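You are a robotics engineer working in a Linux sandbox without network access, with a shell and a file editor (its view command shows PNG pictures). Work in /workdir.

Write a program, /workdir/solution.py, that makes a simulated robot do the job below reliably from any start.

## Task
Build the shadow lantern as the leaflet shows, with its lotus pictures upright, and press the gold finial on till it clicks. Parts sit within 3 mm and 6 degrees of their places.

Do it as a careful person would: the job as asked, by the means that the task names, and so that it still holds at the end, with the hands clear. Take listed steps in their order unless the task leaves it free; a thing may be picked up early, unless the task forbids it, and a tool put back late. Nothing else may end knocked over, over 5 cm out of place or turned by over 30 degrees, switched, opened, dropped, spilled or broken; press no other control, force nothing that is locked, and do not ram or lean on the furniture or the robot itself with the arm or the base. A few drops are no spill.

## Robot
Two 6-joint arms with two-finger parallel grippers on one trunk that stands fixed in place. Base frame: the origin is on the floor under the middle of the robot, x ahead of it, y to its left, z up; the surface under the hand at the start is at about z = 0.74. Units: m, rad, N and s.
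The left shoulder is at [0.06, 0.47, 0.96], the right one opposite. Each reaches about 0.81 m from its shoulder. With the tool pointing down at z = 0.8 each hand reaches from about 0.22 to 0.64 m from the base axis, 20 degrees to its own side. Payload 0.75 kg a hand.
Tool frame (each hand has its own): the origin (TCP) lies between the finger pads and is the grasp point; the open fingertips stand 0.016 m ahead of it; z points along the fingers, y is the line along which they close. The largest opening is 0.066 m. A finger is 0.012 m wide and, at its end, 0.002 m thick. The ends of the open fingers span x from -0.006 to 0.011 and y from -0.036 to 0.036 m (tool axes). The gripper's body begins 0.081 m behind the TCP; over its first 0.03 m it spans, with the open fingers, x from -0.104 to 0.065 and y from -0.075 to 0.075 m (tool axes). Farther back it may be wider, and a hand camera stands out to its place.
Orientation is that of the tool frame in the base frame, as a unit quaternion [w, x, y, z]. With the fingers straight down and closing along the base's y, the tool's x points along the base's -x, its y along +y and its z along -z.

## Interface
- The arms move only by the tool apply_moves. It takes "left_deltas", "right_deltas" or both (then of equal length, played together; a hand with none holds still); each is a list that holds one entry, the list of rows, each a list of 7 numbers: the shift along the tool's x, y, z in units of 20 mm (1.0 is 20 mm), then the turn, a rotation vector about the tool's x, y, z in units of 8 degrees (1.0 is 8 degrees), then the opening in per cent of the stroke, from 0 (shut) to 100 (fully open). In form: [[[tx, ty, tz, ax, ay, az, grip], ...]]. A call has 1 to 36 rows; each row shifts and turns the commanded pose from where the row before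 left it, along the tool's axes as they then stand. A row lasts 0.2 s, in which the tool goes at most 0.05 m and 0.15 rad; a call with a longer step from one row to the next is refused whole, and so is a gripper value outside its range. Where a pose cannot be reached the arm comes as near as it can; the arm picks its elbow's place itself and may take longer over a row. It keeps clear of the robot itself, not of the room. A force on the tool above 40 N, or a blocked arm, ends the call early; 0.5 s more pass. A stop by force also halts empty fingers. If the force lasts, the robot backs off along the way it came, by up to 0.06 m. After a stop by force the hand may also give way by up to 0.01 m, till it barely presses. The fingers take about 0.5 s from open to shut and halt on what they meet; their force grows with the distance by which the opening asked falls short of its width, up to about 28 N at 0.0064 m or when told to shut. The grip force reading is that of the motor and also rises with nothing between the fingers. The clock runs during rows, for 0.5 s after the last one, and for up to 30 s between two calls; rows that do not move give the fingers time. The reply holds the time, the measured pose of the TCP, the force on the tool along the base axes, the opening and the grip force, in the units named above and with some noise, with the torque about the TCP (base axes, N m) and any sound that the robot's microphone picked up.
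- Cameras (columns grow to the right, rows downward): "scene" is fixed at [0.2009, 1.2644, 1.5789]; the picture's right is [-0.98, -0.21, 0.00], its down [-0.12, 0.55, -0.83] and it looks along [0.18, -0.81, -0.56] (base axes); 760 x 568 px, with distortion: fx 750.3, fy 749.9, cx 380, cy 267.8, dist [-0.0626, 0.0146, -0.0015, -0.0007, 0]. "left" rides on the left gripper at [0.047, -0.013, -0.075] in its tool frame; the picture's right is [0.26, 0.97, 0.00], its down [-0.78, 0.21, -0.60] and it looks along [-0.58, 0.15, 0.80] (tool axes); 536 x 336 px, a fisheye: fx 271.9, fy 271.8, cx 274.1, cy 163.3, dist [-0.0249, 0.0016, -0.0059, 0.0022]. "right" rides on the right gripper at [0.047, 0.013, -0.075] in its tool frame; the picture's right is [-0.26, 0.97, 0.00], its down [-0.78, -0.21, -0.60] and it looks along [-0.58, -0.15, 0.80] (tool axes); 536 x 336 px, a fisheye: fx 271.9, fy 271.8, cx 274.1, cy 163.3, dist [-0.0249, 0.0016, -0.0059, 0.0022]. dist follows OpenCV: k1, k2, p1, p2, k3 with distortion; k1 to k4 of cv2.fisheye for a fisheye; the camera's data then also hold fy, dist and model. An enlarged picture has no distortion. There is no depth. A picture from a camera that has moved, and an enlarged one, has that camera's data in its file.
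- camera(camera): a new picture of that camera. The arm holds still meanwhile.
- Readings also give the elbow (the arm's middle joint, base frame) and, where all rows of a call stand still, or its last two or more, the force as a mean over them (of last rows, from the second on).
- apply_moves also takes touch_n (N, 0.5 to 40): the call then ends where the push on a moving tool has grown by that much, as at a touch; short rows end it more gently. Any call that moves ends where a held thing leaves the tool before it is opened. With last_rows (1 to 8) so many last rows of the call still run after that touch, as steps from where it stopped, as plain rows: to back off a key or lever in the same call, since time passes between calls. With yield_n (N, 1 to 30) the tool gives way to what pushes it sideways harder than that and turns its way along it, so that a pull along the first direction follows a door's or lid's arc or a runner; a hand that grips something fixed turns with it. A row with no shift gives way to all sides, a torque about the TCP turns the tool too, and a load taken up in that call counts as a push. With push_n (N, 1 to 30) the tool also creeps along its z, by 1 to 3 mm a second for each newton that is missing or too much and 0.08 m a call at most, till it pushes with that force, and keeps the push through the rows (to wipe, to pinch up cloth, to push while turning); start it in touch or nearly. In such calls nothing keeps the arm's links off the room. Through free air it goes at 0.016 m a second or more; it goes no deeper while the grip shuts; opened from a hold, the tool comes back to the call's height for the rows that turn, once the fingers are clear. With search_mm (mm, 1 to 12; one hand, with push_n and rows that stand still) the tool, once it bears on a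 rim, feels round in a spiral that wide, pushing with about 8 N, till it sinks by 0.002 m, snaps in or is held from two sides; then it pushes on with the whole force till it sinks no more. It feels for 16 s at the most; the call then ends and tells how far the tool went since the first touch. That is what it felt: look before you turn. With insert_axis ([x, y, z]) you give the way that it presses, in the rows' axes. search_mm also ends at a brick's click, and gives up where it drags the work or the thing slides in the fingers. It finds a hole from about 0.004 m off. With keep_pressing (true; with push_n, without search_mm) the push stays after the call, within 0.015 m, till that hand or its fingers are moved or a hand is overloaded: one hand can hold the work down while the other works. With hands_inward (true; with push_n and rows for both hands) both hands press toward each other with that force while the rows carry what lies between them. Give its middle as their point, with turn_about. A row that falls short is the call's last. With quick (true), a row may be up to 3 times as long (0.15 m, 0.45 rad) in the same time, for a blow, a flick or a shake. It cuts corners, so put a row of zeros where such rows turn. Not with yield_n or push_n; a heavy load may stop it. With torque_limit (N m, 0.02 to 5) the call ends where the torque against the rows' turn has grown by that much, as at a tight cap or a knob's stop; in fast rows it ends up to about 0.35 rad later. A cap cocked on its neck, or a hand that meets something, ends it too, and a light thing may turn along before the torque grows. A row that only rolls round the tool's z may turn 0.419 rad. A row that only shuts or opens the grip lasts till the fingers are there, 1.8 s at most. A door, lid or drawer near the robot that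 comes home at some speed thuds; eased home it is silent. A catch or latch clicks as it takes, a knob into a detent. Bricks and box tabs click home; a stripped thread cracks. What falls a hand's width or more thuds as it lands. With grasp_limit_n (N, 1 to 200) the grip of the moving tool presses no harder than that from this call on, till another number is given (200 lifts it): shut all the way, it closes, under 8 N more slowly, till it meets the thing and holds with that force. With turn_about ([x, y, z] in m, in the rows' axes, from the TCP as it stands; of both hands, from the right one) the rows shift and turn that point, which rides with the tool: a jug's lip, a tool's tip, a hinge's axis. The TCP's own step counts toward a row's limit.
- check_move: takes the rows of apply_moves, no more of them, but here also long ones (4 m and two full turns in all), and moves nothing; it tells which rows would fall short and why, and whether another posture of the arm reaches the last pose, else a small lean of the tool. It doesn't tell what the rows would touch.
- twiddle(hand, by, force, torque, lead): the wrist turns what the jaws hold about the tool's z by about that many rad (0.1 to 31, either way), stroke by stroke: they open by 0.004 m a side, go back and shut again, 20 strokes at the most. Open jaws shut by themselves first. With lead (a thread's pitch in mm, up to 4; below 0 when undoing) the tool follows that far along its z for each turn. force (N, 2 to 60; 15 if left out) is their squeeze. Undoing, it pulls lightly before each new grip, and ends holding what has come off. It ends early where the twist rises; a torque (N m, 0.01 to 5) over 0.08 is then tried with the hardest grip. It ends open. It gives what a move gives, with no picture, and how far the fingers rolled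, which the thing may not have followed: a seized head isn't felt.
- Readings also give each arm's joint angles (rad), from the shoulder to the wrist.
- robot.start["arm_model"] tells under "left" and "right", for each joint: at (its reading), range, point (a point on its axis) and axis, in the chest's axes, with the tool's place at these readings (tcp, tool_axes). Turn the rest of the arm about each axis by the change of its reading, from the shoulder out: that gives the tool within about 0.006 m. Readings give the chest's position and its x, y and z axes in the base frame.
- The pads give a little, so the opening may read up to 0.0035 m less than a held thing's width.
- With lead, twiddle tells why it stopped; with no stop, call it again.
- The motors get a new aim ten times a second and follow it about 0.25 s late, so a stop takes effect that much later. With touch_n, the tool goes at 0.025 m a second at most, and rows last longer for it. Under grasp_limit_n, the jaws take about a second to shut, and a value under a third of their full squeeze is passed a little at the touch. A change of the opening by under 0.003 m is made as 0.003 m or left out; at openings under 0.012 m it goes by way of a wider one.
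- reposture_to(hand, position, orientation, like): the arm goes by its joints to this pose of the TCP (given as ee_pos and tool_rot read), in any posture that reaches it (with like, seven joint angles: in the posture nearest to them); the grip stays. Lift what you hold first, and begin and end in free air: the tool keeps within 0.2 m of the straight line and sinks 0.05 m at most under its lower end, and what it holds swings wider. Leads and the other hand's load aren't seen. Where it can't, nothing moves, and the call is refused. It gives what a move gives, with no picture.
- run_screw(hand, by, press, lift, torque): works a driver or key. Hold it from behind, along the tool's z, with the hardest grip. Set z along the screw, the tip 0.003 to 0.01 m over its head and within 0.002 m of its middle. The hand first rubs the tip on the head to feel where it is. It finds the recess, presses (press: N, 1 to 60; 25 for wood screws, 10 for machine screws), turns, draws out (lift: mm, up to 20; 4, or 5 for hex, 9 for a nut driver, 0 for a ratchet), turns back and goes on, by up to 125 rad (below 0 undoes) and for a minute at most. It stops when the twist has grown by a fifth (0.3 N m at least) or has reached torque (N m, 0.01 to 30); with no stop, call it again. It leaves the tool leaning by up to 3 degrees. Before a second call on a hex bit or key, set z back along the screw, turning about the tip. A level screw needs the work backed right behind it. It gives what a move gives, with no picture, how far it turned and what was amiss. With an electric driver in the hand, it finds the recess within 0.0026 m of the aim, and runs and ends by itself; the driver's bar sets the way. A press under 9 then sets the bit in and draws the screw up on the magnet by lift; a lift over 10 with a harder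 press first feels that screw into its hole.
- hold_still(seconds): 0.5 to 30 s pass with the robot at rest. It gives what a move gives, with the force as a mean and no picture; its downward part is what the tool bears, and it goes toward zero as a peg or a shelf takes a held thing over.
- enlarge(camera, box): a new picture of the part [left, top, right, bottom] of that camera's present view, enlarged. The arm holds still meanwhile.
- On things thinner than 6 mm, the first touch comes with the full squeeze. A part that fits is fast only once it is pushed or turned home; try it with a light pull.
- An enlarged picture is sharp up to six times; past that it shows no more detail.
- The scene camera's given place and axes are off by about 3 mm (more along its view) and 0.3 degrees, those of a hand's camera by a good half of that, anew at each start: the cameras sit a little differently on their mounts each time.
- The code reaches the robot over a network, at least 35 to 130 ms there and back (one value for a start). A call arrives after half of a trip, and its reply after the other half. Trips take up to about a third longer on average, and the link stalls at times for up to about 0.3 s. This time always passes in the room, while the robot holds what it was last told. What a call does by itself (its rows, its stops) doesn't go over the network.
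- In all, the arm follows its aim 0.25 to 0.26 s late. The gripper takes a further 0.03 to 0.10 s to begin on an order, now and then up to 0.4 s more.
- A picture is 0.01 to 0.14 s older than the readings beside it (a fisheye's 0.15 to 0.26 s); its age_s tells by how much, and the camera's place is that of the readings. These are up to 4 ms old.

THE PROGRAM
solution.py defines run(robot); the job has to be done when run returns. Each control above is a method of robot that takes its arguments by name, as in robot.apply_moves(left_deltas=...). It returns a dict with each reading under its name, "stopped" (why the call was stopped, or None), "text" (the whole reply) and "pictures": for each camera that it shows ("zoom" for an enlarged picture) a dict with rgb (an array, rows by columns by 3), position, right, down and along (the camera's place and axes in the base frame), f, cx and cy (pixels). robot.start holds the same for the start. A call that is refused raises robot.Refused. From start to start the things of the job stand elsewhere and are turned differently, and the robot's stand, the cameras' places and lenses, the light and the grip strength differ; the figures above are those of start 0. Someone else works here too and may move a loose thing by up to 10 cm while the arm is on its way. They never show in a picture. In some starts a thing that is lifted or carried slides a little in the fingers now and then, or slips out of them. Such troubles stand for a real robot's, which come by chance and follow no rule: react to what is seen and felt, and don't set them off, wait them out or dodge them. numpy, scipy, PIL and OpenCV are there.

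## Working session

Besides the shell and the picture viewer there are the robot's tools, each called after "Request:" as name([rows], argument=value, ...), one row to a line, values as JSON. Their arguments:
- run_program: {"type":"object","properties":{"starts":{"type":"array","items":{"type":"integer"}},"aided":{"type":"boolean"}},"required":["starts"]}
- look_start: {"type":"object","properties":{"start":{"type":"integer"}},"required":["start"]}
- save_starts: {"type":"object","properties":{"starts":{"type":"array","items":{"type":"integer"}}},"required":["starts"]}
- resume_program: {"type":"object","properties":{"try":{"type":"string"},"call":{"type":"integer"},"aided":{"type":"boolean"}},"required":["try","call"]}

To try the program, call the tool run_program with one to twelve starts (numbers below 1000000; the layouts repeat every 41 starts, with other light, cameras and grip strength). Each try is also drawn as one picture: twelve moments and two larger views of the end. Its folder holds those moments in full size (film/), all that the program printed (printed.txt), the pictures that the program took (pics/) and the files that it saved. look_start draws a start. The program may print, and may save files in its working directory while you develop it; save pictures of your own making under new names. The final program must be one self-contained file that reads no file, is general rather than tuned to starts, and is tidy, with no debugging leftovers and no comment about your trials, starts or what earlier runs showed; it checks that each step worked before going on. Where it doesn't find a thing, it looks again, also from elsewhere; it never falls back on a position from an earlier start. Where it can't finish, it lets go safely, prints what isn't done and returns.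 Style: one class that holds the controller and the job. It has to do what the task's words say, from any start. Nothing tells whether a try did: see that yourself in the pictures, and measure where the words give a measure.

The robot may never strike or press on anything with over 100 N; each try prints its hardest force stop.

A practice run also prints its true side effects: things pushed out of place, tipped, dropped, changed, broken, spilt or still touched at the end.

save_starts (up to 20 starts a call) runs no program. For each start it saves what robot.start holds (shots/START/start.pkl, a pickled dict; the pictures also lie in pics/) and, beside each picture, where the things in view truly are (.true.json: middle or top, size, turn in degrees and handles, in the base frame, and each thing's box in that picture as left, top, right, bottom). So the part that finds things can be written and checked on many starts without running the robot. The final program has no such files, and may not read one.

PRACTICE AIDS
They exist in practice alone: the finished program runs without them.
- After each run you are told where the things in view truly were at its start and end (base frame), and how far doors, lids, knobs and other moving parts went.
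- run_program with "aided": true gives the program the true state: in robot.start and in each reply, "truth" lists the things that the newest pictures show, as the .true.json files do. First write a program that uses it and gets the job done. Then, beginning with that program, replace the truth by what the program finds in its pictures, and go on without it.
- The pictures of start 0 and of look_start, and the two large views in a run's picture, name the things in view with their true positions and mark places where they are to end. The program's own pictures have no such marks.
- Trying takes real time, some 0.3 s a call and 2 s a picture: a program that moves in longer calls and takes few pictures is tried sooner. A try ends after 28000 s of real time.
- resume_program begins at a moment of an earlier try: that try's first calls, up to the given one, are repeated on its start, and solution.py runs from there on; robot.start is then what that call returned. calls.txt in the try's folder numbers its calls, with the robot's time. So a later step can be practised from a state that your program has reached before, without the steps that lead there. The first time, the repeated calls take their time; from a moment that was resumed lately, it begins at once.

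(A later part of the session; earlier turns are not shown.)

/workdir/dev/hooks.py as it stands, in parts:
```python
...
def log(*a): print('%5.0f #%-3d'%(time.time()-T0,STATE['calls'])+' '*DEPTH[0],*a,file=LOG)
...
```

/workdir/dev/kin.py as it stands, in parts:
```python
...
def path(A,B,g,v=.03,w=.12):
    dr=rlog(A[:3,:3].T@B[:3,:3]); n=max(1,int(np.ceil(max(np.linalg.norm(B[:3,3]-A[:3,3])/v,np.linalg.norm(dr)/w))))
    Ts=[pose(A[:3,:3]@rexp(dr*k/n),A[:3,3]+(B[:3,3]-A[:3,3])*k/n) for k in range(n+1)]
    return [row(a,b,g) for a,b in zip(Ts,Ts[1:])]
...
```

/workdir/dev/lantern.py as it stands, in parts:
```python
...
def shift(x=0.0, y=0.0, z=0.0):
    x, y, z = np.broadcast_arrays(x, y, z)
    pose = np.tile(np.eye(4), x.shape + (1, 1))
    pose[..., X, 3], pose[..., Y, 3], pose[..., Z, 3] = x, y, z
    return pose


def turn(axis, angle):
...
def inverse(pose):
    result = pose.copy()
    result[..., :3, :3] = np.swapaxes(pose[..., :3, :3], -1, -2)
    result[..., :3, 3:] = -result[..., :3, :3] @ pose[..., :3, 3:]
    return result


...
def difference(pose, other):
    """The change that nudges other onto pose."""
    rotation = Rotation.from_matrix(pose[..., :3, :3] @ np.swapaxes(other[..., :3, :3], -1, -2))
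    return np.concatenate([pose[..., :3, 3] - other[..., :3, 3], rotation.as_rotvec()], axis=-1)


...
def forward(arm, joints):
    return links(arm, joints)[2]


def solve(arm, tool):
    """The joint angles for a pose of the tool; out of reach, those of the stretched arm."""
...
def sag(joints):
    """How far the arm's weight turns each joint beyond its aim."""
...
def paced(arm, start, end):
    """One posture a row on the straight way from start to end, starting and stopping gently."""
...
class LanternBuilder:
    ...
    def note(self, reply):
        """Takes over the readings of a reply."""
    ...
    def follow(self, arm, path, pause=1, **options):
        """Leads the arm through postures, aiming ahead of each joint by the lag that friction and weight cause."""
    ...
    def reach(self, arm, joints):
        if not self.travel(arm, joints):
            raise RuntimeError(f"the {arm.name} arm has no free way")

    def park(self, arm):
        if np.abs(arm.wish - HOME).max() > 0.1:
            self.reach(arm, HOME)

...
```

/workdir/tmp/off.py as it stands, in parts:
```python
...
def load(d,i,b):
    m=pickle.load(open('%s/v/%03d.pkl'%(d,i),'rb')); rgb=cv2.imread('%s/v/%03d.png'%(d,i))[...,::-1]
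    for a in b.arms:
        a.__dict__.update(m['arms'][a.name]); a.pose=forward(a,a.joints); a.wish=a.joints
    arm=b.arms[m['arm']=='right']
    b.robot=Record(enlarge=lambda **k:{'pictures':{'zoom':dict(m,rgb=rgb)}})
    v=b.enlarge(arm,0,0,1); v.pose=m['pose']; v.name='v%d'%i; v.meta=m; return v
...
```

```bash
cd /workdir/runs/023_start0 && awk '$1>=848 && $1<=936' log.txt | grep -v -E "locate" | cut -c1-200
```

```text
  848 #446   follow left a(4, 6) -> None dq [  0.6   2.5 -13.9  -0.5 -11.8  -1. ] e [-1.3  0.2 -2.9] w 15.2 F [ 0.   1.2 -3.6] ----++ 
  848 #446  plan post 3 post -> rec cost 0.1 left post tool z [-0.0, 0.0, -1.0] 
  848 #446  > place left rec
  848 #446   route left [-0.89, 0.59, 1.04, 0.0, 1.51, -0.76] -> [[-0.39, 0.18, 1.29, 0.07, 1.43, -0.26],[-0.79, 0.24, 1.02, 0.03, 1.5, -0.3],[-0.89, 0.59, 1.04, 0.0, 1.51, -0.76]]  
  853 #447   follow left a(23, 6) -> None dq [  0.7 -14.3  19.5  -3.6 -10.7  -2.4] e [-1.1  1.9  1.5] w 15.2 F [ 0.3 -0.1  1.1] -++-+- 
  855 #448   follow left a(4, 6) -> None dq [  1.9 -12.5  15.7  -3.7  11.4  -1.5] e [-1.   0.7  1.8] w 15.2 F [ 0.8 -1.5  2.4] -++--- 
  855 #448     route right [1.5, 0.82, 1.11, -0.9, 1.36, 0.08] -> [[1.53, 0.43, 1.29, -0.89, 1.74, -0.15],[1.5, 0.82, 1.11, -0.9, 1.36, 0.08]]  
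  862 #449     follow right a(26, 6) -> None dq [-5.3  8.2 17.3 -1.4 -4.1  4.4] e [-2.6  3.6  0.4] w 46.5 F [-0.8 -4.   1. ] -+---+ 
  862 #449    vantage right a(8, 3) -> True  
  862 #450    enlarge right 62 -> v116 f 354 
  863 #451    enlarge left 147 -> v117 f 400 
  863 #451     agree post 3 0.90 ['v116', 'v117']
  863 #451     agree base 0.94 ['v116', 'v117']
  863 #451   sight_load left post -> None inhand [  2.6  -0.3 130.4] ax[0.2 0.2] rel [-1.  -1.2 42.1] ax[-0.1 -0.4] base [445.3 118.6 740. ]  yaw -97.03 mine-true [ 3.4 -1.  -0.9] tilt 0 cpu 0.8
  865 #452   follow left [[-0.89, 0.62, 1.14, -0.0, 1.39, -0.75]] -> None dq [  2.8 -10.3  15.3  -2.1   6.1  -3.6] e [-2.2  1.1  0.8] w 15.2 F [-0.3  0.4  0.6] -++--+ 
  867 #453    follow left a(6, 6) -> None dq [ 1.1 -8.6  8.7 -3.7  5.2 -4. ] e [-0.3  0.7  1.9] w 15.2 F [ 1.  -0.6  2.2] -++--+ 
  869 #454    follow left a(6, 6) -> None dq [ 1.4  2.  -2.1 -1.9 -1.9 -4.1] e [-0.2 -0.3 -0.4] w 15.2 F [ 0.4 -1.9  2.2] -++--+ 
  869 #454   settle left T[387.   70.2 902.9] -> None miss [-0.2  0.1 -0.4] 
  871 #455     follow right a(4, 6) -> None dq [-1.8 10.3 19.9 -4.2 13.   3.9] e [-0.1  1.3  0.9] w 46.5 F [ -0.8 -11.1   0.2] -+-++- 
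  871 #455    vantage right a(8, 3) -> True  
  872 #456    enlarge right 77 -> v118 f 392 
  873 #456     route right [0.67, 0.45, 1.56, 0.66, 0.87, -2.07] -> None  cpu 1.1
  874 #456     route right [0.67, 0.45, 1.56, 0.66, 0.87, -2.07] -> [[1.13, 0.3, 1.55, 0.11, 1.37, -1.03],[0.65, 0.39, 1.63, 0.56, 0.95, -1.8],[0.67, 0.45, 1.56, 0.66, 0.87, -2.07]]  cpu 0.8
  882 #457     follow right a(25, 6) -> None dq [  5.3   4.1   2.6 -12.1   4.1 -15.2] e [-0.3  1.  -2.1] w 46.5 F [-5.  -3.6  0. ] ++-+-- 
  882 #457    vantage right a(8, 3) -> True  cpu 2.1
  883 #458    enlarge right 148 -> v119 f 590 
  883 #459    enlarge left 144 -> v120 f 397 
  884 #459     agree post 3 0.45 ['v118', 'v119', 'v120']
  884 #459     agree base 0.89 ['v118', 'v119', 'v120']
  884 #459   sight_load left post -> None inhand [  3.1   0.  130.9] ax[-0.2  0.1] rel [-1.5 -2.7 21.8] ax[0.5 0.6] base [445.7 118.5 740. ]  yaw -97.02 mine-true [ 3.6 -0.3 -1.2] tilt 1 cpu 2.7
  885 #460    follow left a(2, 6) -> None dq [-0.4  0.4 -9.   2.2 -7.8 -4. ] e [ 0.   1.  -2.4] w 15.2 F [-0.8  0.4 -3.2] ---+++ 
  887 #461    follow left a(6, 6) -> None dq [ 0.1 -2.7  3.2  3.6  1.1 -3.3] e [0.2 0.8 0.5] w 15.2 F [ 0.1 -0.9  1.1] -+++-- 
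  890 #462    follow left a(6, 6) -> None dq [-0.  -0.5  0.3 -0.7  1.9  1.6] e [ 0.1 -0.3  0.2] w 15.2 F [ 1.2 -0.7  2.7] -+++-- 
  892 #463    follow left a(6, 6) -> None dq [ 0.4  3.  -5.9  0.7 -5.   2.3] e [ 0.2 -0.3  0.2] w 15.2 F [ 0.  -0.1  2.6] -+++-- 
  892 #463   settle left T[386.9  69.7 903.4] -> None miss [ 0.1 -0.1  0.2] 
  894 #464    follow left a(3, 6) -> None dq [ 0.9 -4.5 -8.5  2.1 -8.1  3. ] e [ 0.6 -0.8  4.8] w 15.2 F [ 0.5 -0.5 10.8] -+++-- 
  894 #464   lower left T[386.9  69.7 878.4] -> False  
  896 #465   follow left a(5, 6) -> None dq [ -0.1   7.1 -22.7   2.2 -17.7   2.2] e [-0.9  1.9 -3. ] w 15.2 F [ 0.   0.3 -2.5] ---++- 
  898 #466    follow left a(6, 6) -> None dq [ 0.9  2.3  1.9  3.6 -0.8  3.3] e [-0.3  0.8 -1.8] w 15.2 F [-0.1  0.2  1.4] -+++-- 
  901 #467    follow left a(6, 6) -> None dq [ 0.1 -6.8  7.9 -5.1  4.6  2.7] e [-1.3 -0.   1.2] w 15.2 F [ 0.7 -2.   2. ] -+++-- 
  903 #468    follow left a(6, 6) -> None dq [-0.1 -4.   6.2  0.7  2.8 -2.2] e [-0.4  0.8  0.3] w 15.2 F [ 0.2 -1.4  1.9] -+++-- 
  905 #469    follow left a(6, 6) -> None dq [ 0.8 -1.8  6.1 -2.2  4.9 -1.9] e [-1.  -0.1 -0.8] w 15.2 F [-0.2  0.5  1.7] -+++-- 
  907 #470    follow left a(6, 6) -> None dq [ 0.5 -4.3  6.2  0.7  5.4 -1.6] e [-0.3  0.2  0.4] w 15.2 F [ 0.2 -0.9  1.5] -+++-- 
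  907 #470   settle left T[386.9  69.7 903.4] -> None miss [ 0.1 -0.1  0.4] 
  912 #471     follow right a(16, 6) -> None dq [ 4.4  1.7  2.1 -2.6  6.5 10. ] e [-1.   0.7 -0.1] w 46.5 F [ 4.5  3.  -2.2] +-++-+ 
  912 #471    vantage right a(8, 3) -> True  
  912 #472    enlarge right 220 -> v121 f 501 
  914 #472     route right [1.49, 0.8, 1.15, -0.85, 1.18, 2.24] -> None  cpu 1.1
  914 #472     route right [1.49, 0.8, 1.15, -0.85, 1.18, 2.24] -> [[1.22, 0.22, 1.93, 0.05, 1.08, 0.75],[1.49, 0.8, 1.15, -0.85, 1.18, 2.24]]  
  921 #473     follow right a(24, 6) -> None dq [ 3.3  2.3  7.7 -2.1 11.3 -2.9] e [-1.4  0.   1. ] w 46.5 F [-0.3 -8.   0.9] ++--++ 
  921 #473    vantage right a(8, 3) -> True  cpu 1.6
  922 #474    enlarge right 204 -> v122 f 533 
  923 #475    enlarge left 143 -> v123 f 401 
  923 #475     agree post 3 0.73 ['v121', 'v122', 'v123']
  923 #475     agree base 0.89 ['v121', 'v122', 'v123']
  923 #475   sight_load left post -> None inhand [  5.2   1.5 129.1] ax[-0.6 -0.7] rel [-2.6 -3.  24.5] ax[1.  0.2] base [445.8 118.2 740. ]  yaw -96.96 mine-true [ 3.  -1.1  0.5] tilt 1 cpu 2.3
  926 #476    follow left a(6, 6) -> None dq [ 4.6  4.1 -4.8 -0.4 -5.4 -3.8] e [-1.8 -1.4 -0.7] w 15.2 F [-1.   0.   1.8] -++--+ 
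  928 #477    follow left a(6, 6) -> None dq [ 2.1 -1.7  2.9 -1.7  6.5  0.5] e [-0.2 -0.9  0.1] w 15.2 F [-0.4 -1.4  2. ] -++--+ 
  931 #478    follow left a(6, 6) -> None dq [-0.5 -3.3  2.3  2.6 -0.1  1.9] e [-0.5  0.2  1. ] w 15.2 F [ 1.1 -0.8  1.3] -++--+ 
  933 #479    follow left a(6, 6) -> None dq [-0.5 -1.4  0.6  1.1 -1.2  1.6] e [-0.2  0.3  0.5] w 15.2 F [ 0.3 -0.3  1.6] -++--+ 
  933 #479   settle left T[388.3  69.5 901.7] -> None miss [-0.3  0.2  0.5] 
  935 #480    follow left a(3, 6) -> None dq [-0.9 -9.9 -6.6  1.3 -5.7  0.2] e [ 1.  -0.9  7.1] w 15.2 F [ 2.4 -2.1 11.7] -++--+ 
  935 #480   lower left T[388.3  69.5 876.7] -> False  
```

```bash
cd /workdir && cat > tmp/creep.py <<'E'
import sys,pickle; sys.path.insert(0,'/workdir/dev')
import numpy as np, lantern as L
np.set_printoptions(precision=1,suppress=True,linewidth=200)
arm=L.Record(shoulder=np.array([.06,.47,.96]))
for grp in ([82,83],[84,85,86],[87,88,89],[116,117],[118,119,120],[121,122,123],[124,125,126]):
    q0=None
    for i in grp:
        d=pickle.load(open('runs/023_start0/v/%03d.pkl'%i,'rb')); q=d['arms']['left']['joints']
        if q0 is None: q0=q
        print(i,d['call'],(q-q0)*1e3,L.difference(L.forward(arm,q),L.forward(arm,q0))*1e3)
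    print()
E
python3 tmp/creep.py; sed -n '448,466p' runs/023_start0/calls.txt | cut -c1-200
```

```text
82 281 [0. 0. 0. 0. 0. 0.] [0. 0. 0. 0. 0. 0.]
83 282 [0. 0. 0. 0. 0. 0.] [0. 0. 0. 0. 0. 0.]

84 291 [0. 0. 0. 0. 0. 0.] [0. 0. 0. 0. 0. 0.]
85 293 [-0.2  2.5 -2.5 -2.7  1.1  3.2] [-0.2 -0.5 -0.8  0.7  2.3 -1.8]
86 294 [-0.2  2.5 -2.5 -2.7  1.1  3.2] [-0.2 -0.5 -0.8  0.7  2.3 -1.8]

87 307 [0. 0. 0. 0. 0. 0.] [0. 0. 0. 0. 0. 0.]
88 309 [-0.4  0.5  4.2 -1.4 -3.1  0.7] [-0.8  0.  -1.7  0.7  2.4 -1.9]
89 310 [-0.4  0.5  4.2 -1.4 -3.1  0.7] [-0.8  0.  -1.7  0.7  2.4 -1.9]

116 450 [0. 0. 0. 0. 0. 0.] [0. 0. 0. 0. 0. 0.]
117 451 [0. 0. 0. 0. 0. 0.] [0. 0. 0. 0. 0. 0.]

118 456 [0. 0. 0. 0. 0. 0.] [0. 0. 0. 0. 0. 0.]
119 458 [-1.1 -1.4  8.3  1.4 -5.4  0.6] [-0.9  0.6 -1.7  2.  -0.1 -2.1]
120 459 [-1.1 -1.4  8.3  1.4 -5.4  0.6] [-0.9  0.6 -1.7  2.  -0.1 -2.1]

121 472 [0. 0. 0. 0. 0. 0.] [0. 0. 0. 0. 0. 0.]
122 474 [-0.4  1.7  1.4  0.  -0.3  1.6] [-0.4  0.2 -1.3  2.2  1.8 -2. ]
123 475 [-0.4  1.7  1.4  0.  -0.3  1.6] [-0.4  0.2 -1.3  2.2  1.8 -2. ]

124 484 [0. 0. 0. 0. 0. 0.] [0. 0. 0. 0. 0. 0.]
125 486 [ 0.7  3.1  0.4 -1.4  0.8  1.1] [-0.2  0.4 -1.7  2.4  3.7 -0. ]
126 487 [ 0.7  3.1  0.4 -1.4  0.8  1.1] [-0.2  0.4 -1.7  2.4  3.7 -0. ]

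448 952.5 s apply_moves
449 959.1 s apply_moves
450 959.2 s enlarge
451 959.3 s enlarge
452 960.7 s apply_moves
453 962.9 s apply_moves
454 965.0 s apply_moves
455 966.9 s apply_moves
456 967.0 s enlarge
457 975.1 s apply_moves
458 975.2 s enlarge
459 975.3 s enlarge
460 976.9 s apply_moves
461 979.1 s apply_moves
462 981.3 s apply_moves
463 983.4 s apply_moves
464 984.8 s apply_moves
465 986.6 s apply_moves
466 988.8 s apply_moves
```

```bash
cd /workdir && ls runs/023_start0/ck runs/023_start2/ck runs/023_start4/ck && cat > dev/x1.py <<'E'
import numpy as np, hooks, lantern as L
from hooks import log
def job(b):
    arm,oth=b.arms
    seat=[s for s in b.seats if s.name=='post' and not s.part][0]
    tool=L.shift(0.387,0.07,0.95)@L.turn(L.Y,np.pi)
    def rep(tag,q0):
        log('X',tag,'t %.1f'%b.reply['clock'],(arm.joints-q0)*1e3,L.difference(arm.pose,L.forward(arm,q0))[:3]*1e3,np.array(b.reply['left_contact_force']))
    b.park(oth)
    b.reach(arm,L.solve(arm,L.shift(z=.03)@tool))
    goal=L.solve(arm,tool)
    back=L.solve(arm,L.shift(z=0.012)@tool)-goal; back=np.copysign(np.maximum(np.abs(back),0.003),back)
    def stroke(): b.follow(arm,goal+np.outer([1,1,.75,.5,.25,0],back),pause=2)
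    def neutral():
        lag=arm.lag; arm.lag=lag*0+lag.mean(0); b.follow(arm,[arm.wish],pause=2); arm.lag=lag
    for mode in('hold','rows','other','neutral hold','neutral other'):
      for rep_ in range(2):
        stroke(); rep(mode+' start',goal)
        if 'neutral' in mode: neutral(); rep('neutral',goal)
        for k in range(4):
            if 'hold' in mode: b.note(b.robot.hold_still(seconds=[1,2,4,8][k]))
            elif 'rows' in mode: b.follow(arm,[],pause=[3,8,18,36][k])
            else: b.follow(oth,L.paced(oth,oth.wish,L.HOME+[.5*(-1)**k,0,0,0,0,0]))
            rep(mode,goal)
    for k in range(10): stroke(); rep('stroke',goal)
E
cat > solution.py <<'E'
import sys; sys.path.insert(0,'/workdir/dev')
import hooks, x1
def run(robot): hooks.run(robot,x1.job)
E
```

```text
runs/023_start0/ck:
155_334.4.pkl
203_428.7.pkl
259_542.8.pkl
34_88.1.pkl
383_812.7.pkl
429_905.9.pkl
548_1165.0.pkl
591_1241.5.pkl
90_204.4.pkl

runs/023_start2/ck:
124_274.1.pkl
164_351.2.pkl
246_541.5.pkl
318_700.4.pkl
34_87.5.pkl
363_793.3.pkl
524_1204.0.pkl
740_1662.6.pkl
88_207.6.pkl

runs/023_start4/ck:
127_272.3.pkl
170_358.0.pkl
222_457.6.pkl
34_85.9.pkl
353_739.0.pkl
417_879.6.pkl
460_970.9.pkl
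508_1066.0.pkl
652_1351.7.pkl
88_193.2.pkl
```

Request:
resume_program(try="023_start0", call=90, aided=true)

```text
start 0: the program ran to its end; ended at 405 s after 65 calls; force stops 0; side effects: none; picture: runs/024_start0/film.png
truly, at the start (base frame, m): lantern base middle [0.442, 0.119, 0.799], turned -97.0 degrees; lantern post middle [0.492, 0.477, 0.827], turned -92.0 degrees; lantern post middle [0.489, 0.417, 0.827], turned -92.0 degrees; lantern post middle [0.487, 0.357, 0.827], turned -92.0 degrees; lantern post middle [0.484, 0.297, 0.827], turned -92.0 degrees; lantern roof middle [0.329, 0.502, 0.776], turned -149.0 degrees; lotus panel middle [0.44, -0.057, 0.809], turned -89.0 degrees; lotus panel middle [0.443, -0.189, 0.809], turned -89.0 degrees; lotus panel middle [0.51, -0.055, 0.809], turned -89.0 degrees; lotus panel middle [0.513, -0.187, 0.809], turned -89.0 degrees; battery tea light middle [0.278, 0.11, 0.764], turned 93.0 degrees; battery tea light middle [0.279, -0.158, 0.773], turned -43.0 degrees; shadow drum middle [0.288, -0.009, 0.778], turned 61.0 degrees; lantern finial middle [0.566, 0.513, 0.751], turned 2.0 degrees; lantern panel board middle [0.398, -0.124, 0.753], turned -89.0 degrees; lantern post board middle [0.383, 0.392, 0.753], turned -92.0 degrees
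truly, at the end (base frame, m): lantern base middle [0.442, 0.119, 0.799], turned -97.0 degrees; lantern post middle [0.492, 0.477, 0.827], turned -92.0 degrees; lantern post middle [0.489, 0.417, 0.827], turned -92.0 degrees; lantern post middle [0.487, 0.357, 0.827], turned -92.0 degrees; lantern post middle [0.484, 0.297, 0.827], turned -92.0 degrees; lantern roof middle [0.329, 0.502, 0.776], turned -149.0 degrees; lotus panel middle [0.44, -0.057, 0.809], turned -89.0 degrees; lotus panel middle [0.443, -0.189, 0.809], turned -89.0 degrees; lotus panel middle [0.51, -0.055, 0.809], turned -89.0 degrees; lotus panel middle [0.513, -0.187, 0.809], turned -89.0 degrees; battery tea light middle [0.278, 0.11, 0.764], turned 93.0 degrees; battery tea light middle [0.279, -0.158, 0.773], turned -43.0 degrees; shadow drum middle [0.288, -0.009, 0.778], turned 61.0 degrees; lantern finial middle [0.566, 0.513, 0.751], turned 2.0 degrees; lantern panel board middle [0.398, -0.124, 0.753], turned -89.0 degrees; shadow lantern leaflet middle [0.717, 0.133, 0.873], turned -105.0 degrees
```

```bash
cd /workdir && grep -E " X |resumed|Trace|Error" runs/024_start0/log.txt | cut -c1-170
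```

```text
  115 #90  resumed /workdir/runs/023_start0/ck/90_204.4.pkl
  120 #92  X hold start t 211.7 [ 4.  -6.4  5.7 -2.6 -6.   8.3] [1.2 1.  1.6] [ 1.  -0.4  1.2]
  121 #93  X hold t 213.2 [ 3.6 -5.2  5.1 -1.3 -5.   7.8] [1.2 1.1 1.2] [ 0.4 -0.6  2.2]
  122 #94  X hold t 215.8 [ 2.8 -4.8  6.4 -0.1 -5.2  6.9] [0.9 1.2 0.6] [0.7 0.5 1.3]
  125 #95  X hold t 220.3 [ 2.2 -3.5  7.1 -0.4 -4.4  6.3] [ 0.4  1.2 -0.3] [ 1.2 -0.4  0.6]
  129 #96  X hold t 228.9 [ 0.8 -0.5  7.1  0.5 -3.   6.9] [-0.2  1.1 -1.9] [0.1 1.3 0.8]
  131 #97  X hold start t 231.1 [ 1.1 -4.3  9.8  1.1 -7.6  5.1] [ 0.2  1.  -0.7] [ 2.5 -1.3  1.9]
  131 #98  X hold t 232.7 [ 0.9 -5.  12.4  1.1 -9.5  4.9] [-0.   1.1 -1.1] [ 1.9 -1.6  1.2]
  133 #99  X hold t 235.2 [ 0.1 -4.6 13.5  2.4 -9.3  4. ] [-0.3  1.2 -1.6] [ 1.8 -1.8  1.2]
  135 #100 X hold t 239.8 [-0.3 -3.4 13.4  2.  -7.7  3.7] [-0.7  1.3 -2.3] [ 0.6 -0.4  0.4]
  139 #101 X hold t 248.3 [-1.4 -2.8 15.7  1.7 -7.8  4.6] [-1.5  1.3 -3.3] [0.5 0.4 0.9]
  141 #102 X rows start t 250.5 [  0.7  -6.3  16.3   1.2 -12.    6.7] [-0.3  1.3 -1.6] [ 2.2 -2.4  2.3]
  141 #103 X rows t 251.7 [  0.   -5.1  15.    2.4 -10.4   6. ] [-0.4  1.3 -1.8] [ 2.4 -1.8  1.8]
  143 #104 X rows t 253.9 [ -0.1  -5.8  18.1   2.4 -12.8   5.8] [-0.6  1.4 -2.4] [ 2.7 -1.4 -0.1]
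  145 #105 X rows t 258.1 [ -0.8  -4.5  18.    2.1 -11.1   5.2] [-1.1  1.4 -3.1] [ 1.1 -2.   1.3]
  149 #106 X rows t 265.9 [-1.6 -2.9 14.6  3.  -5.   4.3] [-1.6  1.6 -2.9] [-2.6  3.  -1. ]
  150 #107 X rows start t 268.0 [  1.5 -10.4  12.    1.8  -9.2   7.4] [0.4 1.3 1.8] [ 1.2 -1.4  3.1]
  151 #108 X rows t 269.2 [  1.3 -11.2  14.3   1.8 -10.8   7.3] [0.2 1.4 1.5] [ 1.2 -0.3  2.6]
  152 #109 X rows t 271.4 [ 1.3 -8.7 12.8  1.5 -8.9  7.3] [0.1 1.4 0.7] [ 1.8 -0.7  1.1]
  155 #110 X rows t 275.6 [ 0.2 -8.2 14.6  2.7 -9.7  6.1] [-0.3  1.4 -0.1] [ 0.6 -0.1  1.2]
  158 #111 X rows t 283.4 [-0.7 -6.7 15.7  2.4 -9.5  7.2] [-0.9  1.3 -1.2] [-0.3  0.4  0.1]
  160 #112 X other start t 285.5 [ 0.4 -4.7  2.5  0.2 -4.2  6.4] [ 0.4 -0.1  1.7] [ 1.2 -0.6  1.9]
  161 #113 X other t 287.7 [ 0.  -2.9  1.1 -0.1 -1.8  8.1] [ 0.1 -0.1  1.2] [ 1.3 -1.   1. ]
  163 #114 X other t 290.7 [-1.  -3.3  4.2  1.1 -2.9  7. ] [-0.4  0.1  0.5] [0.5 0.  2. ]
  165 #115 X other t 293.7 [-0.1 -2.1  4.2 -0.4 -2.8  8. ] [-0.3  0.2 -0.1] [0.4 0.1 2.3]
  166 #116 X other t 296.7 [-1.  -1.4  4.6  0.8 -2.4  7. ] [-0.6  0.2 -0.7] [-0.9  0.1  1.5]
  167 #117 X other start t 298.8 [ 2.1 -3.2  0.3 -0.4  2.1 10.2] [0.5 1.  1.6] [ 0.2 -0.3  2.4]
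  170 #118 X other t 301.8 [ 1.8 -0.8 -2.1 -0.7  5.   9.9] [0.3 0.9 1. ] [0.4 0.2 1.3]
  171 #119 X other t 304.8 [ 1.1 -0.7  0.1 -0.7  2.7  9.2] [-0.   0.7  0.3] [-1.1  0.4  1.7]
  173 #120 X other t 307.8 [ 0.9  1.3 -1.7 -1.   5.2  9. ] [-0.2  0.7 -0.2] [-1.1  0.7  1.1]
  175 #121 X other t 310.8 [-0.   1.4 -0.2  0.2  5.2  8. ] [-0.6  0.8 -0.7] [-0.1  0.4  1. ]
  176 #122 X neutral hold start t 313.0 [ 2.5 -3.8  5.  -0.4 -2.  10.6] [0.5 1.3 0.5] [ 0.7 -1.8  2.4]
  177 #123 X neutral t 314.1 [ 1.4 -3.5  5.   0.3  5.   9.4] [-0.7  2.1  0.3] [-0.1  0.8 -1.2]
  178 #124 X neutral hold t 315.7 [ 2.1 -4.6  6.2 -1.   3.3 10.2] [-0.6  2.1  0.5] [-0.9 -0.3 -1.4]
  179 #125 X neutral hold t 318.3 [ 2.1 -4.1  4.4 -1.   4.6 10.2] [-0.5  2.   0.8] [-0.7  0.3 -0.1]
  181 #126 X neutral hold t 322.9 [ 2.6 -4.4  3.2 -2.2  4.5 10.8] [-0.3  1.8  1.3] [ 0.   0.6 -1.3]
  185 #127 X neutral hold t 331.4 [ 2.9 -4.1  0.3 -2.2  7.1 11.1] [-0.1  1.8  2. ] [ 0.8  0.3 -0.8]
  187 #128 X neutral hold start t 333.6 [ 3.3 -4.4  1.8 -0.4  1.9  5.4] [0.8 1.6 1.8] [ 0.9 -0.6  2.2]
  188 #129 X neutral t 334.8 [ 3.1 -4.4  1.8 -1.1  7.4  3.2] [-0.1  2.3  1.7] [-3.4  4.1 -1.9]
  188 #130 X neutral hold t 336.4 [ 3.6 -4.6  1.1 -2.3  6.7  3.8] [0.1 2.1 2. ] [-3.8  3.5 -2.3]
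  190 #131 X neutral hold t 338.9 [ 3.2 -3.7 -1.7 -2.3  8.7  3.4] [0.1 1.8 2.4] [-2.7  2.9 -1.1]
  192 #132 X neutral hold t 343.5 [ 3.5 -3.4 -4.  -3.5  9.1  3.7] [0.3 1.4 2.9] [-2.7  3.4 -0.8]
  196 #133 X neutral hold t 352.1 [ 3.8 -4.2 -4.6 -3.2  7.7  4. ] [0.7 1.2 3.6] [-2.1  2.1 -1.4]
  197 #134 X neutral other start t 354.2 [ 3.  -3.9  5.2 -0.  -4.8 11.1] [1.1 1.1 0.5] [0.5 0.3 1. ]
  198 #135 X neutral t 355.4 [ 3.2 -4.2  5.9 -2.5  4.4 11.4] [-0.5  2.4  0.4] [-1.7  2.5 -0.9]
  200 #136 X neutral other t 358.4 [ 3.2 -3.2  2.5 -2.5  6.9 11.4] [-0.3  2.2  0.9] [-0.6  1.7 -0.7]
  201 #137 X neutral other t 361.4 [ 2.8 -3.6  1.7 -2.2  5.2 11. ] [-0.1  1.7  1.3] [-1.1  1.1 -0.6]
  203 #138 X neutral other t 364.4 [ 2.8 -3.1 -0.5 -2.2  6.9 11. ] [-0.   1.6  1.7] [-1.8  1.3 -1.5]
  205 #139 X neutral other t 367.4 [ 3.1 -3.8  0.1 -3.5  5.5 11.3] [-0.   1.4  1.9] [-0.7  1.1 -0.3]
  206 #140 X neutral other start t 369.6 [ 2.1 -5.4  9.1 -0.1 -7.3  8.2] [0.5 1.1 0.1] [ 1.9 -2.5  2.4]
  207 #141 X neutral t 370.8 [ 1.9 -5.3  9.4 -2.3 -0.8  8.1] [-0.8  1.8 -0.1] [-2.   1.3 -2.1]
  209 #142 X neutral other t 373.8 [ 1.9 -4.3  6.  -2.3  1.6  8.1] [-0.6  1.6  0.4] [-1.5  0.8 -1.4]
  210 #143 X neutral other t 376.8 [ 2.5 -4.5  5.4 -3.5  0.9  8.8] [-0.4  1.4  0.7] [-1.5  2.5 -0.7]
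  212 #144 X neutral other t 379.8 [ 1.9 -5.1  5.3 -2.   0.3  8.1] [-0.3  1.3  1. ] [-0.7  1.4 -0.2]
  214 #145 X neutral other t 382.7 [ 1.7 -6.1  6.  -2.   0.6  7.9] [-0.5  1.4  1.3] [-0.4  0.9 -0.8]
  215 #146 X stroke t 384.9 [ 3.5 -3.2  3.3 -1.9  0.4 11.7] [0.6 1.5 0.6] [ 2.4 -1.5  1.9]
  217 #147 X stroke t 387.1 [ 3.5  1.7 -8.1 -1.9  6.9 11.7] [1.4 0.6 1.5] [ 1.  -1.1  1.7]
  218 #148 X stroke t 389.3 [ 3.5  0.9 -8.5 -3.1  6.5 11.7] [1.3 0.3 2. ] [ 1.4 -1.   2.2]
  219 #149 X stroke t 391.5 [ 2.5 -0.9 -4.7  2.4  5.1  4.4] [1.4 1.1 1.9] [ 0.8 -0.7  2. ]
  221 #150 X stroke t 393.6 [ 3.1 -1.9  4.1 -2.  -1.7  5.3] [ 0.6  1.2 -0.3] [ 2.9 -2.3  2.1]
  222 #151 X stroke t 395.8 [ 2.9  2.8 -9.9 -2.3 10.4  5.1] [0.9 0.6 1.5] [ 2.1 -0.3  2.2]
  223 #152 X stroke t 398.0 [  3.2   5.7 -12.6  -2.3  10.2   5.3] [1.4 0.2 0.8] [ 1.7 -1.3  2.8]
  225 #153 X stroke t 400.2 [  5.2   3.5 -11.5  -2.2  11.3   7.3] [1.9 1.2 1.6] [ 0.5 -0.5  1.8]
  226 #154 X stroke t 402.4 [ 4.6 -0.  -7.8 -2.2 11.1  6.8] [1.2 1.6 2.3] [ 1.7 -1.4  2.1]
  227 #155 X stroke t 404.5 [ 4.2 -0.2 -7.4 -2.2 10.9  6.3] [1.  1.5 2.3] [ 0.2 -1.   1.6]
```

```bash
cd /workdir && cat > dev/x1.py <<'E'
import numpy as np, hooks, pickle, lantern as L
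from hooks import log
def send(b,arm,aim,pause=0):
    t=L.forward(arm,np.array([arm.aim,aim]+[aim]*pause)); arm.aim=aim
    s=L.difference(L.inverse(t[:-1])@t[1:],np.eye(4))
    rows=np.column_stack([s[:,:3]/.02,s[:,3:]/(8*L.DEGREE),np.full(len(s),arm.grip)])
    b.note(b.robot.apply_moves(**{arm.name+'_deltas':[rows.tolist()]}))
def job(b):
    arm,oth=b.arms; out=[]
    tool=L.shift(0.387,0.07,0.95)@L.turn(L.Y,np.pi)@L.turn(L.Y,.2)@L.turn(L.X,.2)
    b.park(oth); b.reach(arm,L.solve(arm,tool))
    mid=arm.wish-arm.offsets-L.sag(arm.wish); send(b,arm,mid,3)
    amp=np.array([18,26,24,14,14,20])*1e-3
    for n in(20,20,7,7):
        for u in np.concatenate([np.linspace(0,1,n+1)[1:],np.linspace(1,-1,2*n+1)[1:],np.linspace(-1,0,n+1)[1:]]):
            send(b,arm,mid+amp*u*[1,1,-1,1,1,1]); r=b.reply
            out.append((r['clock'],arm.aim-mid,arm.joints-arm.offsets-arm.wish+arm.offsets,np.array(arm.angles),r['left_contact_force'],r['left_moment'],r['left_ee_pos'],r['left_tool_rot']))
    pickle.dump((out,arm.wish-arm.offsets),open('ramp.pkl','wb'))
E
```

```text
(no output)
```

Request:
resume_program(try="023_start0", call=90)

```text
start 0: the program ran to its end; ended at 380 s after 218 calls; force stops 0; side effects: none; picture: runs/025_start0/film.png
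truly, at the start (base frame, m): lantern base middle [0.442, 0.119, 0.799], turned -97.0 degrees; lantern post middle [0.492, 0.477, 0.827], turned -92.0 degrees; lantern post middle [0.489, 0.417, 0.827], turned -92.0 degrees; lantern post middle [0.487, 0.357, 0.827], turned -92.0 degrees; lantern post middle [0.484, 0.297, 0.827], turned -92.0 degrees; lantern roof middle [0.329, 0.502, 0.776], turned -149.0 degrees; lotus panel middle [0.44, -0.057, 0.809], turned -89.0 degrees; lotus panel middle [0.443, -0.189, 0.809], turned -89.0 degrees; lotus panel middle [0.51, -0.055, 0.809], turned -89.0 degrees; lotus panel middle [0.513, -0.187, 0.809], turned -89.0 degrees; battery tea light middle [0.278, 0.11, 0.764], turned 93.0 degrees; battery tea light middle [0.279, -0.158, 0.773], turned -43.0 degrees; shadow drum middle [0.288, -0.009, 0.778], turned 61.0 degrees; lantern finial middle [0.566, 0.513, 0.751], turned 2.0 degrees; lantern panel board middle [0.398, -0.124, 0.753], turned -89.0 degrees; lantern post board middle [0.383, 0.392, 0.753], turned -92.0 degrees
truly, at the end (base frame, m): lantern base middle [0.442, 0.119, 0.799], turned -97.0 degrees; lantern post middle [0.492, 0.477, 0.827], turned -92.0 degrees; lantern post middle [0.489, 0.417, 0.827], turned -92.0 degrees; lantern post middle [0.487, 0.357, 0.827], turned -92.0 degrees; lantern post middle [0.484, 0.297, 0.827], turned -92.0 degrees; lantern roof middle [0.329, 0.502, 0.776], turned -149.0 degrees; lotus panel middle [0.44, -0.057, 0.809], turned -89.0 degrees; lotus panel middle [0.443, -0.189, 0.809], turned -89.0 degrees; lotus panel middle [0.51, -0.055, 0.809], turned -89.0 degrees; lotus panel middle [0.513, -0.187, 0.809], turned -89.0 degrees; battery tea light middle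 [0.278, 0.11, 0.764], turned 93.0 degrees; battery tea light middle [0.279, -0.158, 0.773], turned -43.0 degrees; shadow drum middle [0.288, -0.009, 0.778], turned 61.0 degrees; lantern finial middle [0.566, 0.513, 0.751], turned 2.0 degrees; lantern panel board middle [0.398, -0.124, 0.753], turned -89.0 degrees; shadow lantern leaflet middle [0.717, 0.133, 0.873], turned -105.0 degrees
```

```bash
cd /workdir && python3 -c "import matplotlib; print(matplotlib.__version__)"; cat > tmp/ramp.py <<'E'
import sys,pickle; sys.path.insert(0,'/workdir/dev')
import numpy as np, cv2, lantern as L
out,q0=pickle.load(open(sys.argv[1],'rb'))
t=np.array([o[0] for o in out]); aim=np.array([o[1] for o in out])*1e3; q=np.array([o[2] for o in out])*1e3
ang=np.array([o[3] for o in out])[:,[0,1,3,4,5,6]]*[-1,1,1,-1,1,-1]; ang=(ang-q0)*1e3
print(out[5][6],out[5][7],out[5][3]); print((ang-q).mean(0),(ang-q).std(0))
W,H=1500,170; im=np.full((6*H,W,3),255,np.uint8)
for j in range(6):
    def P(v): return np.column_stack([(t-t[0])/(t[-1]-t[0])*(W-20)+10,j*H+H/2-v*3]).astype(np.int32)
    for g in range(-20,21,10): cv2.line(im,(0,int(j*H+H/2-g*3)),(W,int(j*H+H/2-g*3)),(220,220,220))
    cv2.polylines(im,[P(aim[:,j])],False,(0,0,255)); cv2.polylines(im,[P(q[:,j])],False,(0,0,0)); cv2.polylines(im,[P(ang[:,j]-(ang-q).mean(0)[j])],False,(255,120,0))
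cv2.imwrite('/workdir/tmp/m.png',im)
E
python3 tmp/ramp.py runs/025_start0/ramp.pkl
```

```text
[0.3848, 0.0753, 0.9524] [-0.111, -0.022, 0.989, -0.093] [0.77  0.581 0.    1.103 0.291 1.484 0.785]
[-0.08563428  2.33177745 -2.1983283  -0.47526018  0.90981482  1.06812154] [0.74030612 0.9153734  1.44293214 0.93023429 1.50386877 1.0610005 ]Traceback (most recent call last):
  File "<string>", line 1, in <module>
    import matplotlib; print(matplotlib.__version__)
    ^^^^^^^^^^^^^^^^^
ModuleNotFoundError: No module named 'matplotlib'
```

View /workdir/tmp/m.png

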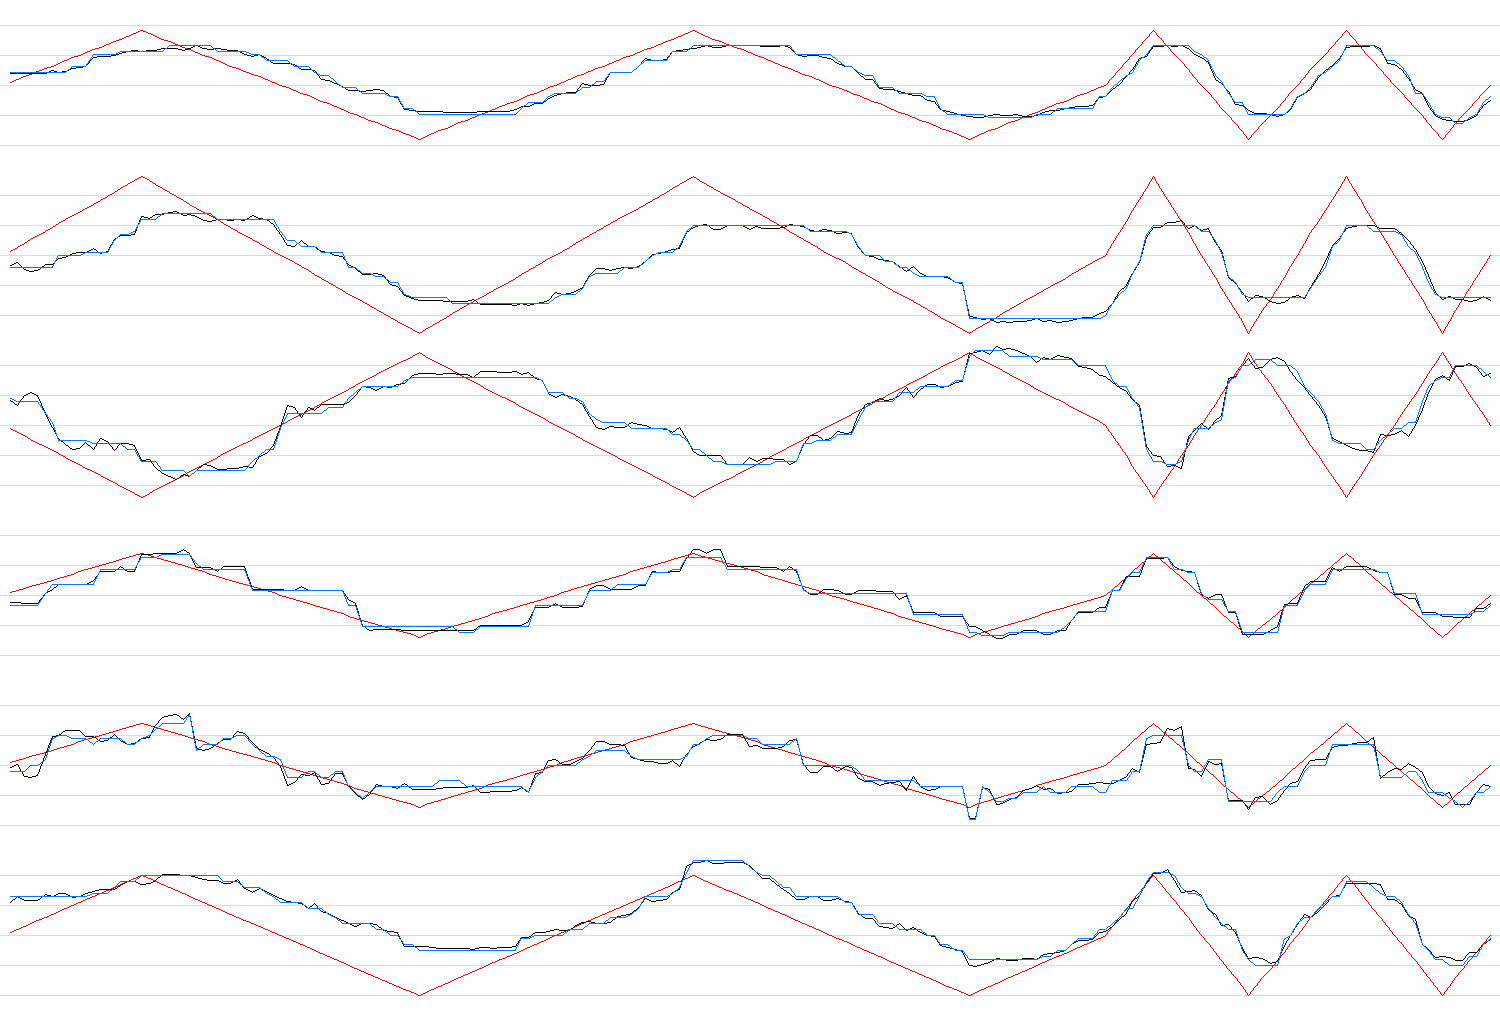

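```bash
cd /workdir && cat > dev/x1.py <<'E'
import numpy as np, hooks, pickle, lantern as L
from hooks import log
def send(b,arm,aim,pause=0):
    t=L.forward(arm,aim); arm.aim=aim
    like=np.insert(aim*[-1,1,1,-1,1,-1],2,0)
    b.note(b.robot.reposture_to(hand=arm.name,position=t[:3,3].tolist(),like=like.tolist(),orientation=np.roll(L.Rotation.from_matrix(t[:3,:3]).as_quat(),1).tolist()))
def job(b):
    arm,oth=b.arms; out=[]
    tool=L.shift(0.387,0.07,0.95)@L.turn(L.Y,np.pi)@L.turn(L.Y,.2)@L.turn(L.X,.2)
    b.park(oth); b.reach(arm,L.solve(arm,tool))
    mid=arm.wish-arm.offsets-L.sag(arm.wish); send(b,arm,mid,3); log(b.reply['text'])
    amp=np.array([18,26,24,14,14,20])*1e-3
    for n in(20,7):
        for u in np.concatenate([np.linspace(0,1,n+1)[1:],np.linspace(1,-1,2*n+1)[1:],np.linspace(-1,0,n+1)[1:]]):
            send(b,arm,mid+amp*u*[1,1,-1,1,1,1]); r=b.reply
            out.append((r['clock'],arm.aim-mid,arm.joints-arm.offsets-arm.wish+arm.offsets,np.array(arm.angles),r['left_contact_force'],r['left_moment'],r['left_ee_pos'],r['left_tool_rot']))
            pickle.dump((out,arm.wish-arm.offsets),open('ramp.pkl','wb'))
E
```

```text
(no output)
```

Request:
resume_program(try="023_start0", call=90)

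```text
start 0: the program ran to its end; ended at 295 s after 110 calls; force stops 0; side effects: none; picture: runs/026_start0/film.png
truly, at the start (base frame, m): lantern base middle [0.442, 0.119, 0.799], turned -97.0 degrees; lantern post middle [0.492, 0.477, 0.827], turned -92.0 degrees; lantern post middle [0.489, 0.417, 0.827], turned -92.0 degrees; lantern post middle [0.487, 0.357, 0.827], turned -92.0 degrees; lantern post middle [0.484, 0.297, 0.827], turned -92.0 degrees; lantern roof middle [0.329, 0.502, 0.776], turned -149.0 degrees; lotus panel middle [0.44, -0.057, 0.809], turned -89.0 degrees; lotus panel middle [0.443, -0.189, 0.809], turned -89.0 degrees; lotus panel middle [0.51, -0.055, 0.809], turned -89.0 degrees; lotus panel middle [0.513, -0.187, 0.809], turned -89.0 degrees; battery tea light middle [0.278, 0.11, 0.764], turned 93.0 degrees; battery tea light middle [0.279, -0.158, 0.773], turned -43.0 degrees; shadow drum middle [0.288, -0.009, 0.778], turned 61.0 degrees; lantern finial middle [0.566, 0.513, 0.751], turned 2.0 degrees; lantern panel board middle [0.398, -0.124, 0.753], turned -89.0 degrees; lantern post board middle [0.383, 0.392, 0.753], turned -92.0 degrees
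truly, at the end (base frame, m): lantern base middle [0.442, 0.119, 0.799], turned -97.0 degrees; lantern post middle [0.492, 0.477, 0.827], turned -92.0 degrees; lantern post middle [0.489, 0.417, 0.827], turned -92.0 degrees; lantern post middle [0.487, 0.357, 0.827], turned -92.0 degrees; lantern post middle [0.484, 0.297, 0.827], turned -92.0 degrees; lantern roof middle [0.329, 0.502, 0.776], turned -149.0 degrees; lotus panel middle [0.44, -0.057, 0.809], turned -89.0 degrees; lotus panel middle [0.443, -0.189, 0.809], turned -89.0 degrees; lotus panel middle [0.51, -0.055, 0.809], turned -89.0 degrees; lotus panel middle [0.513, -0.187, 0.809], turned -89.0 degrees; battery tea light middle [0.278, 0.11, 0.764], turned 93.0 degrees; battery tea light middle [0.279, -0.158, 0.773], turned -43.0 degrees; shadow drum middle [0.288, -0.009, 0.778], turned 61.0 degrees; lantern finial middle [0.566, 0.513, 0.751], turned 2.0 degrees; lantern panel board middle [0.398, -0.124, 0.753], turned -89.0 degrees; shadow lantern leaflet middle [0.717, 0.133, 0.873], turned -105.0 degrees
```

```bash
cd /workdir && python3 tmp/ramp.py runs/026_start0/ramp.pkl; tail -5 runs/026_start0/calls.txt; head -30 runs/026_start0/log.txt | cut -c1-250
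```

```text
[0.385, 0.0746, 0.9523] [-0.111, -0.027, 0.989, -0.094] [0.77  0.581 0.    1.105 0.293 1.48  0.792]
[-0.01933571  1.75329719 -1.53384559 -0.49362576  0.14942825  0.95506048] [0.63237818 0.97654365 1.5418239  1.00422821 1.40577599 1.11122841]
196 291.5 s reposture_to
197 292.3 s reposture_to
198 293.1 s reposture_to
199 294.0 s reposture_to
200 294.8 s reposture_to
    0 #90  resumed /workdir/runs/023_start0/ck/90_204.4.pkl
    3 #91  follow left a(22, 6) -> None dq [ -4.2   4.7  11.4   4.2   7.  -12.7] e [ 0.3  1.6 -0.8] w 66.0 F [ 7.4 -5.7  0.2] --+--- 
    4 #92  clock: 210.2
left_ee_pos: [0.3848, 0.0746, 0.9512]
left_tool_rot: [-0.111, -0.027, 0.989, -0.094]
left_contact_force: [-1.0, 1.2, -1.1]
left_moment: [0.0, 0.03, -0.08]
left_width: 0.066
left_grip_force: 0.0
left_joint angles: [0.77, 0.581, 0.0, 1.108, 0.295, 1.477, 0.792]
left_elbow: [0.2138, 0.3208, 1.178]
right_ee_pos: [0.2794, -0.4658, 1.142]
right_tool_rot: [0.14, -0.007, 0.99, 0.022]
right_contact_force: [1.0, 0.1, 0.8]
right_moment: [0.04, -0.05, 0.0]
right_width: 0.066
right_grip_force: 0.1
right_joint angles: [-0.03, -0.602, 0.0, 1.859, 0.052, 1.607, -0.035]
right_elbow: [-0.0611, -0.466, 1.2411]
chest position: [0.0001, 0.0001, 0.9599]
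chest axes: [[1.0, 0.0, 0.0], [0.0, 1.0, 0.0], [0.0, 0.0, 1.0]]
   57 #200 END {'calls': 200, 'views': 44, 'robot_s': 189.07121109962463} cpu 1
```

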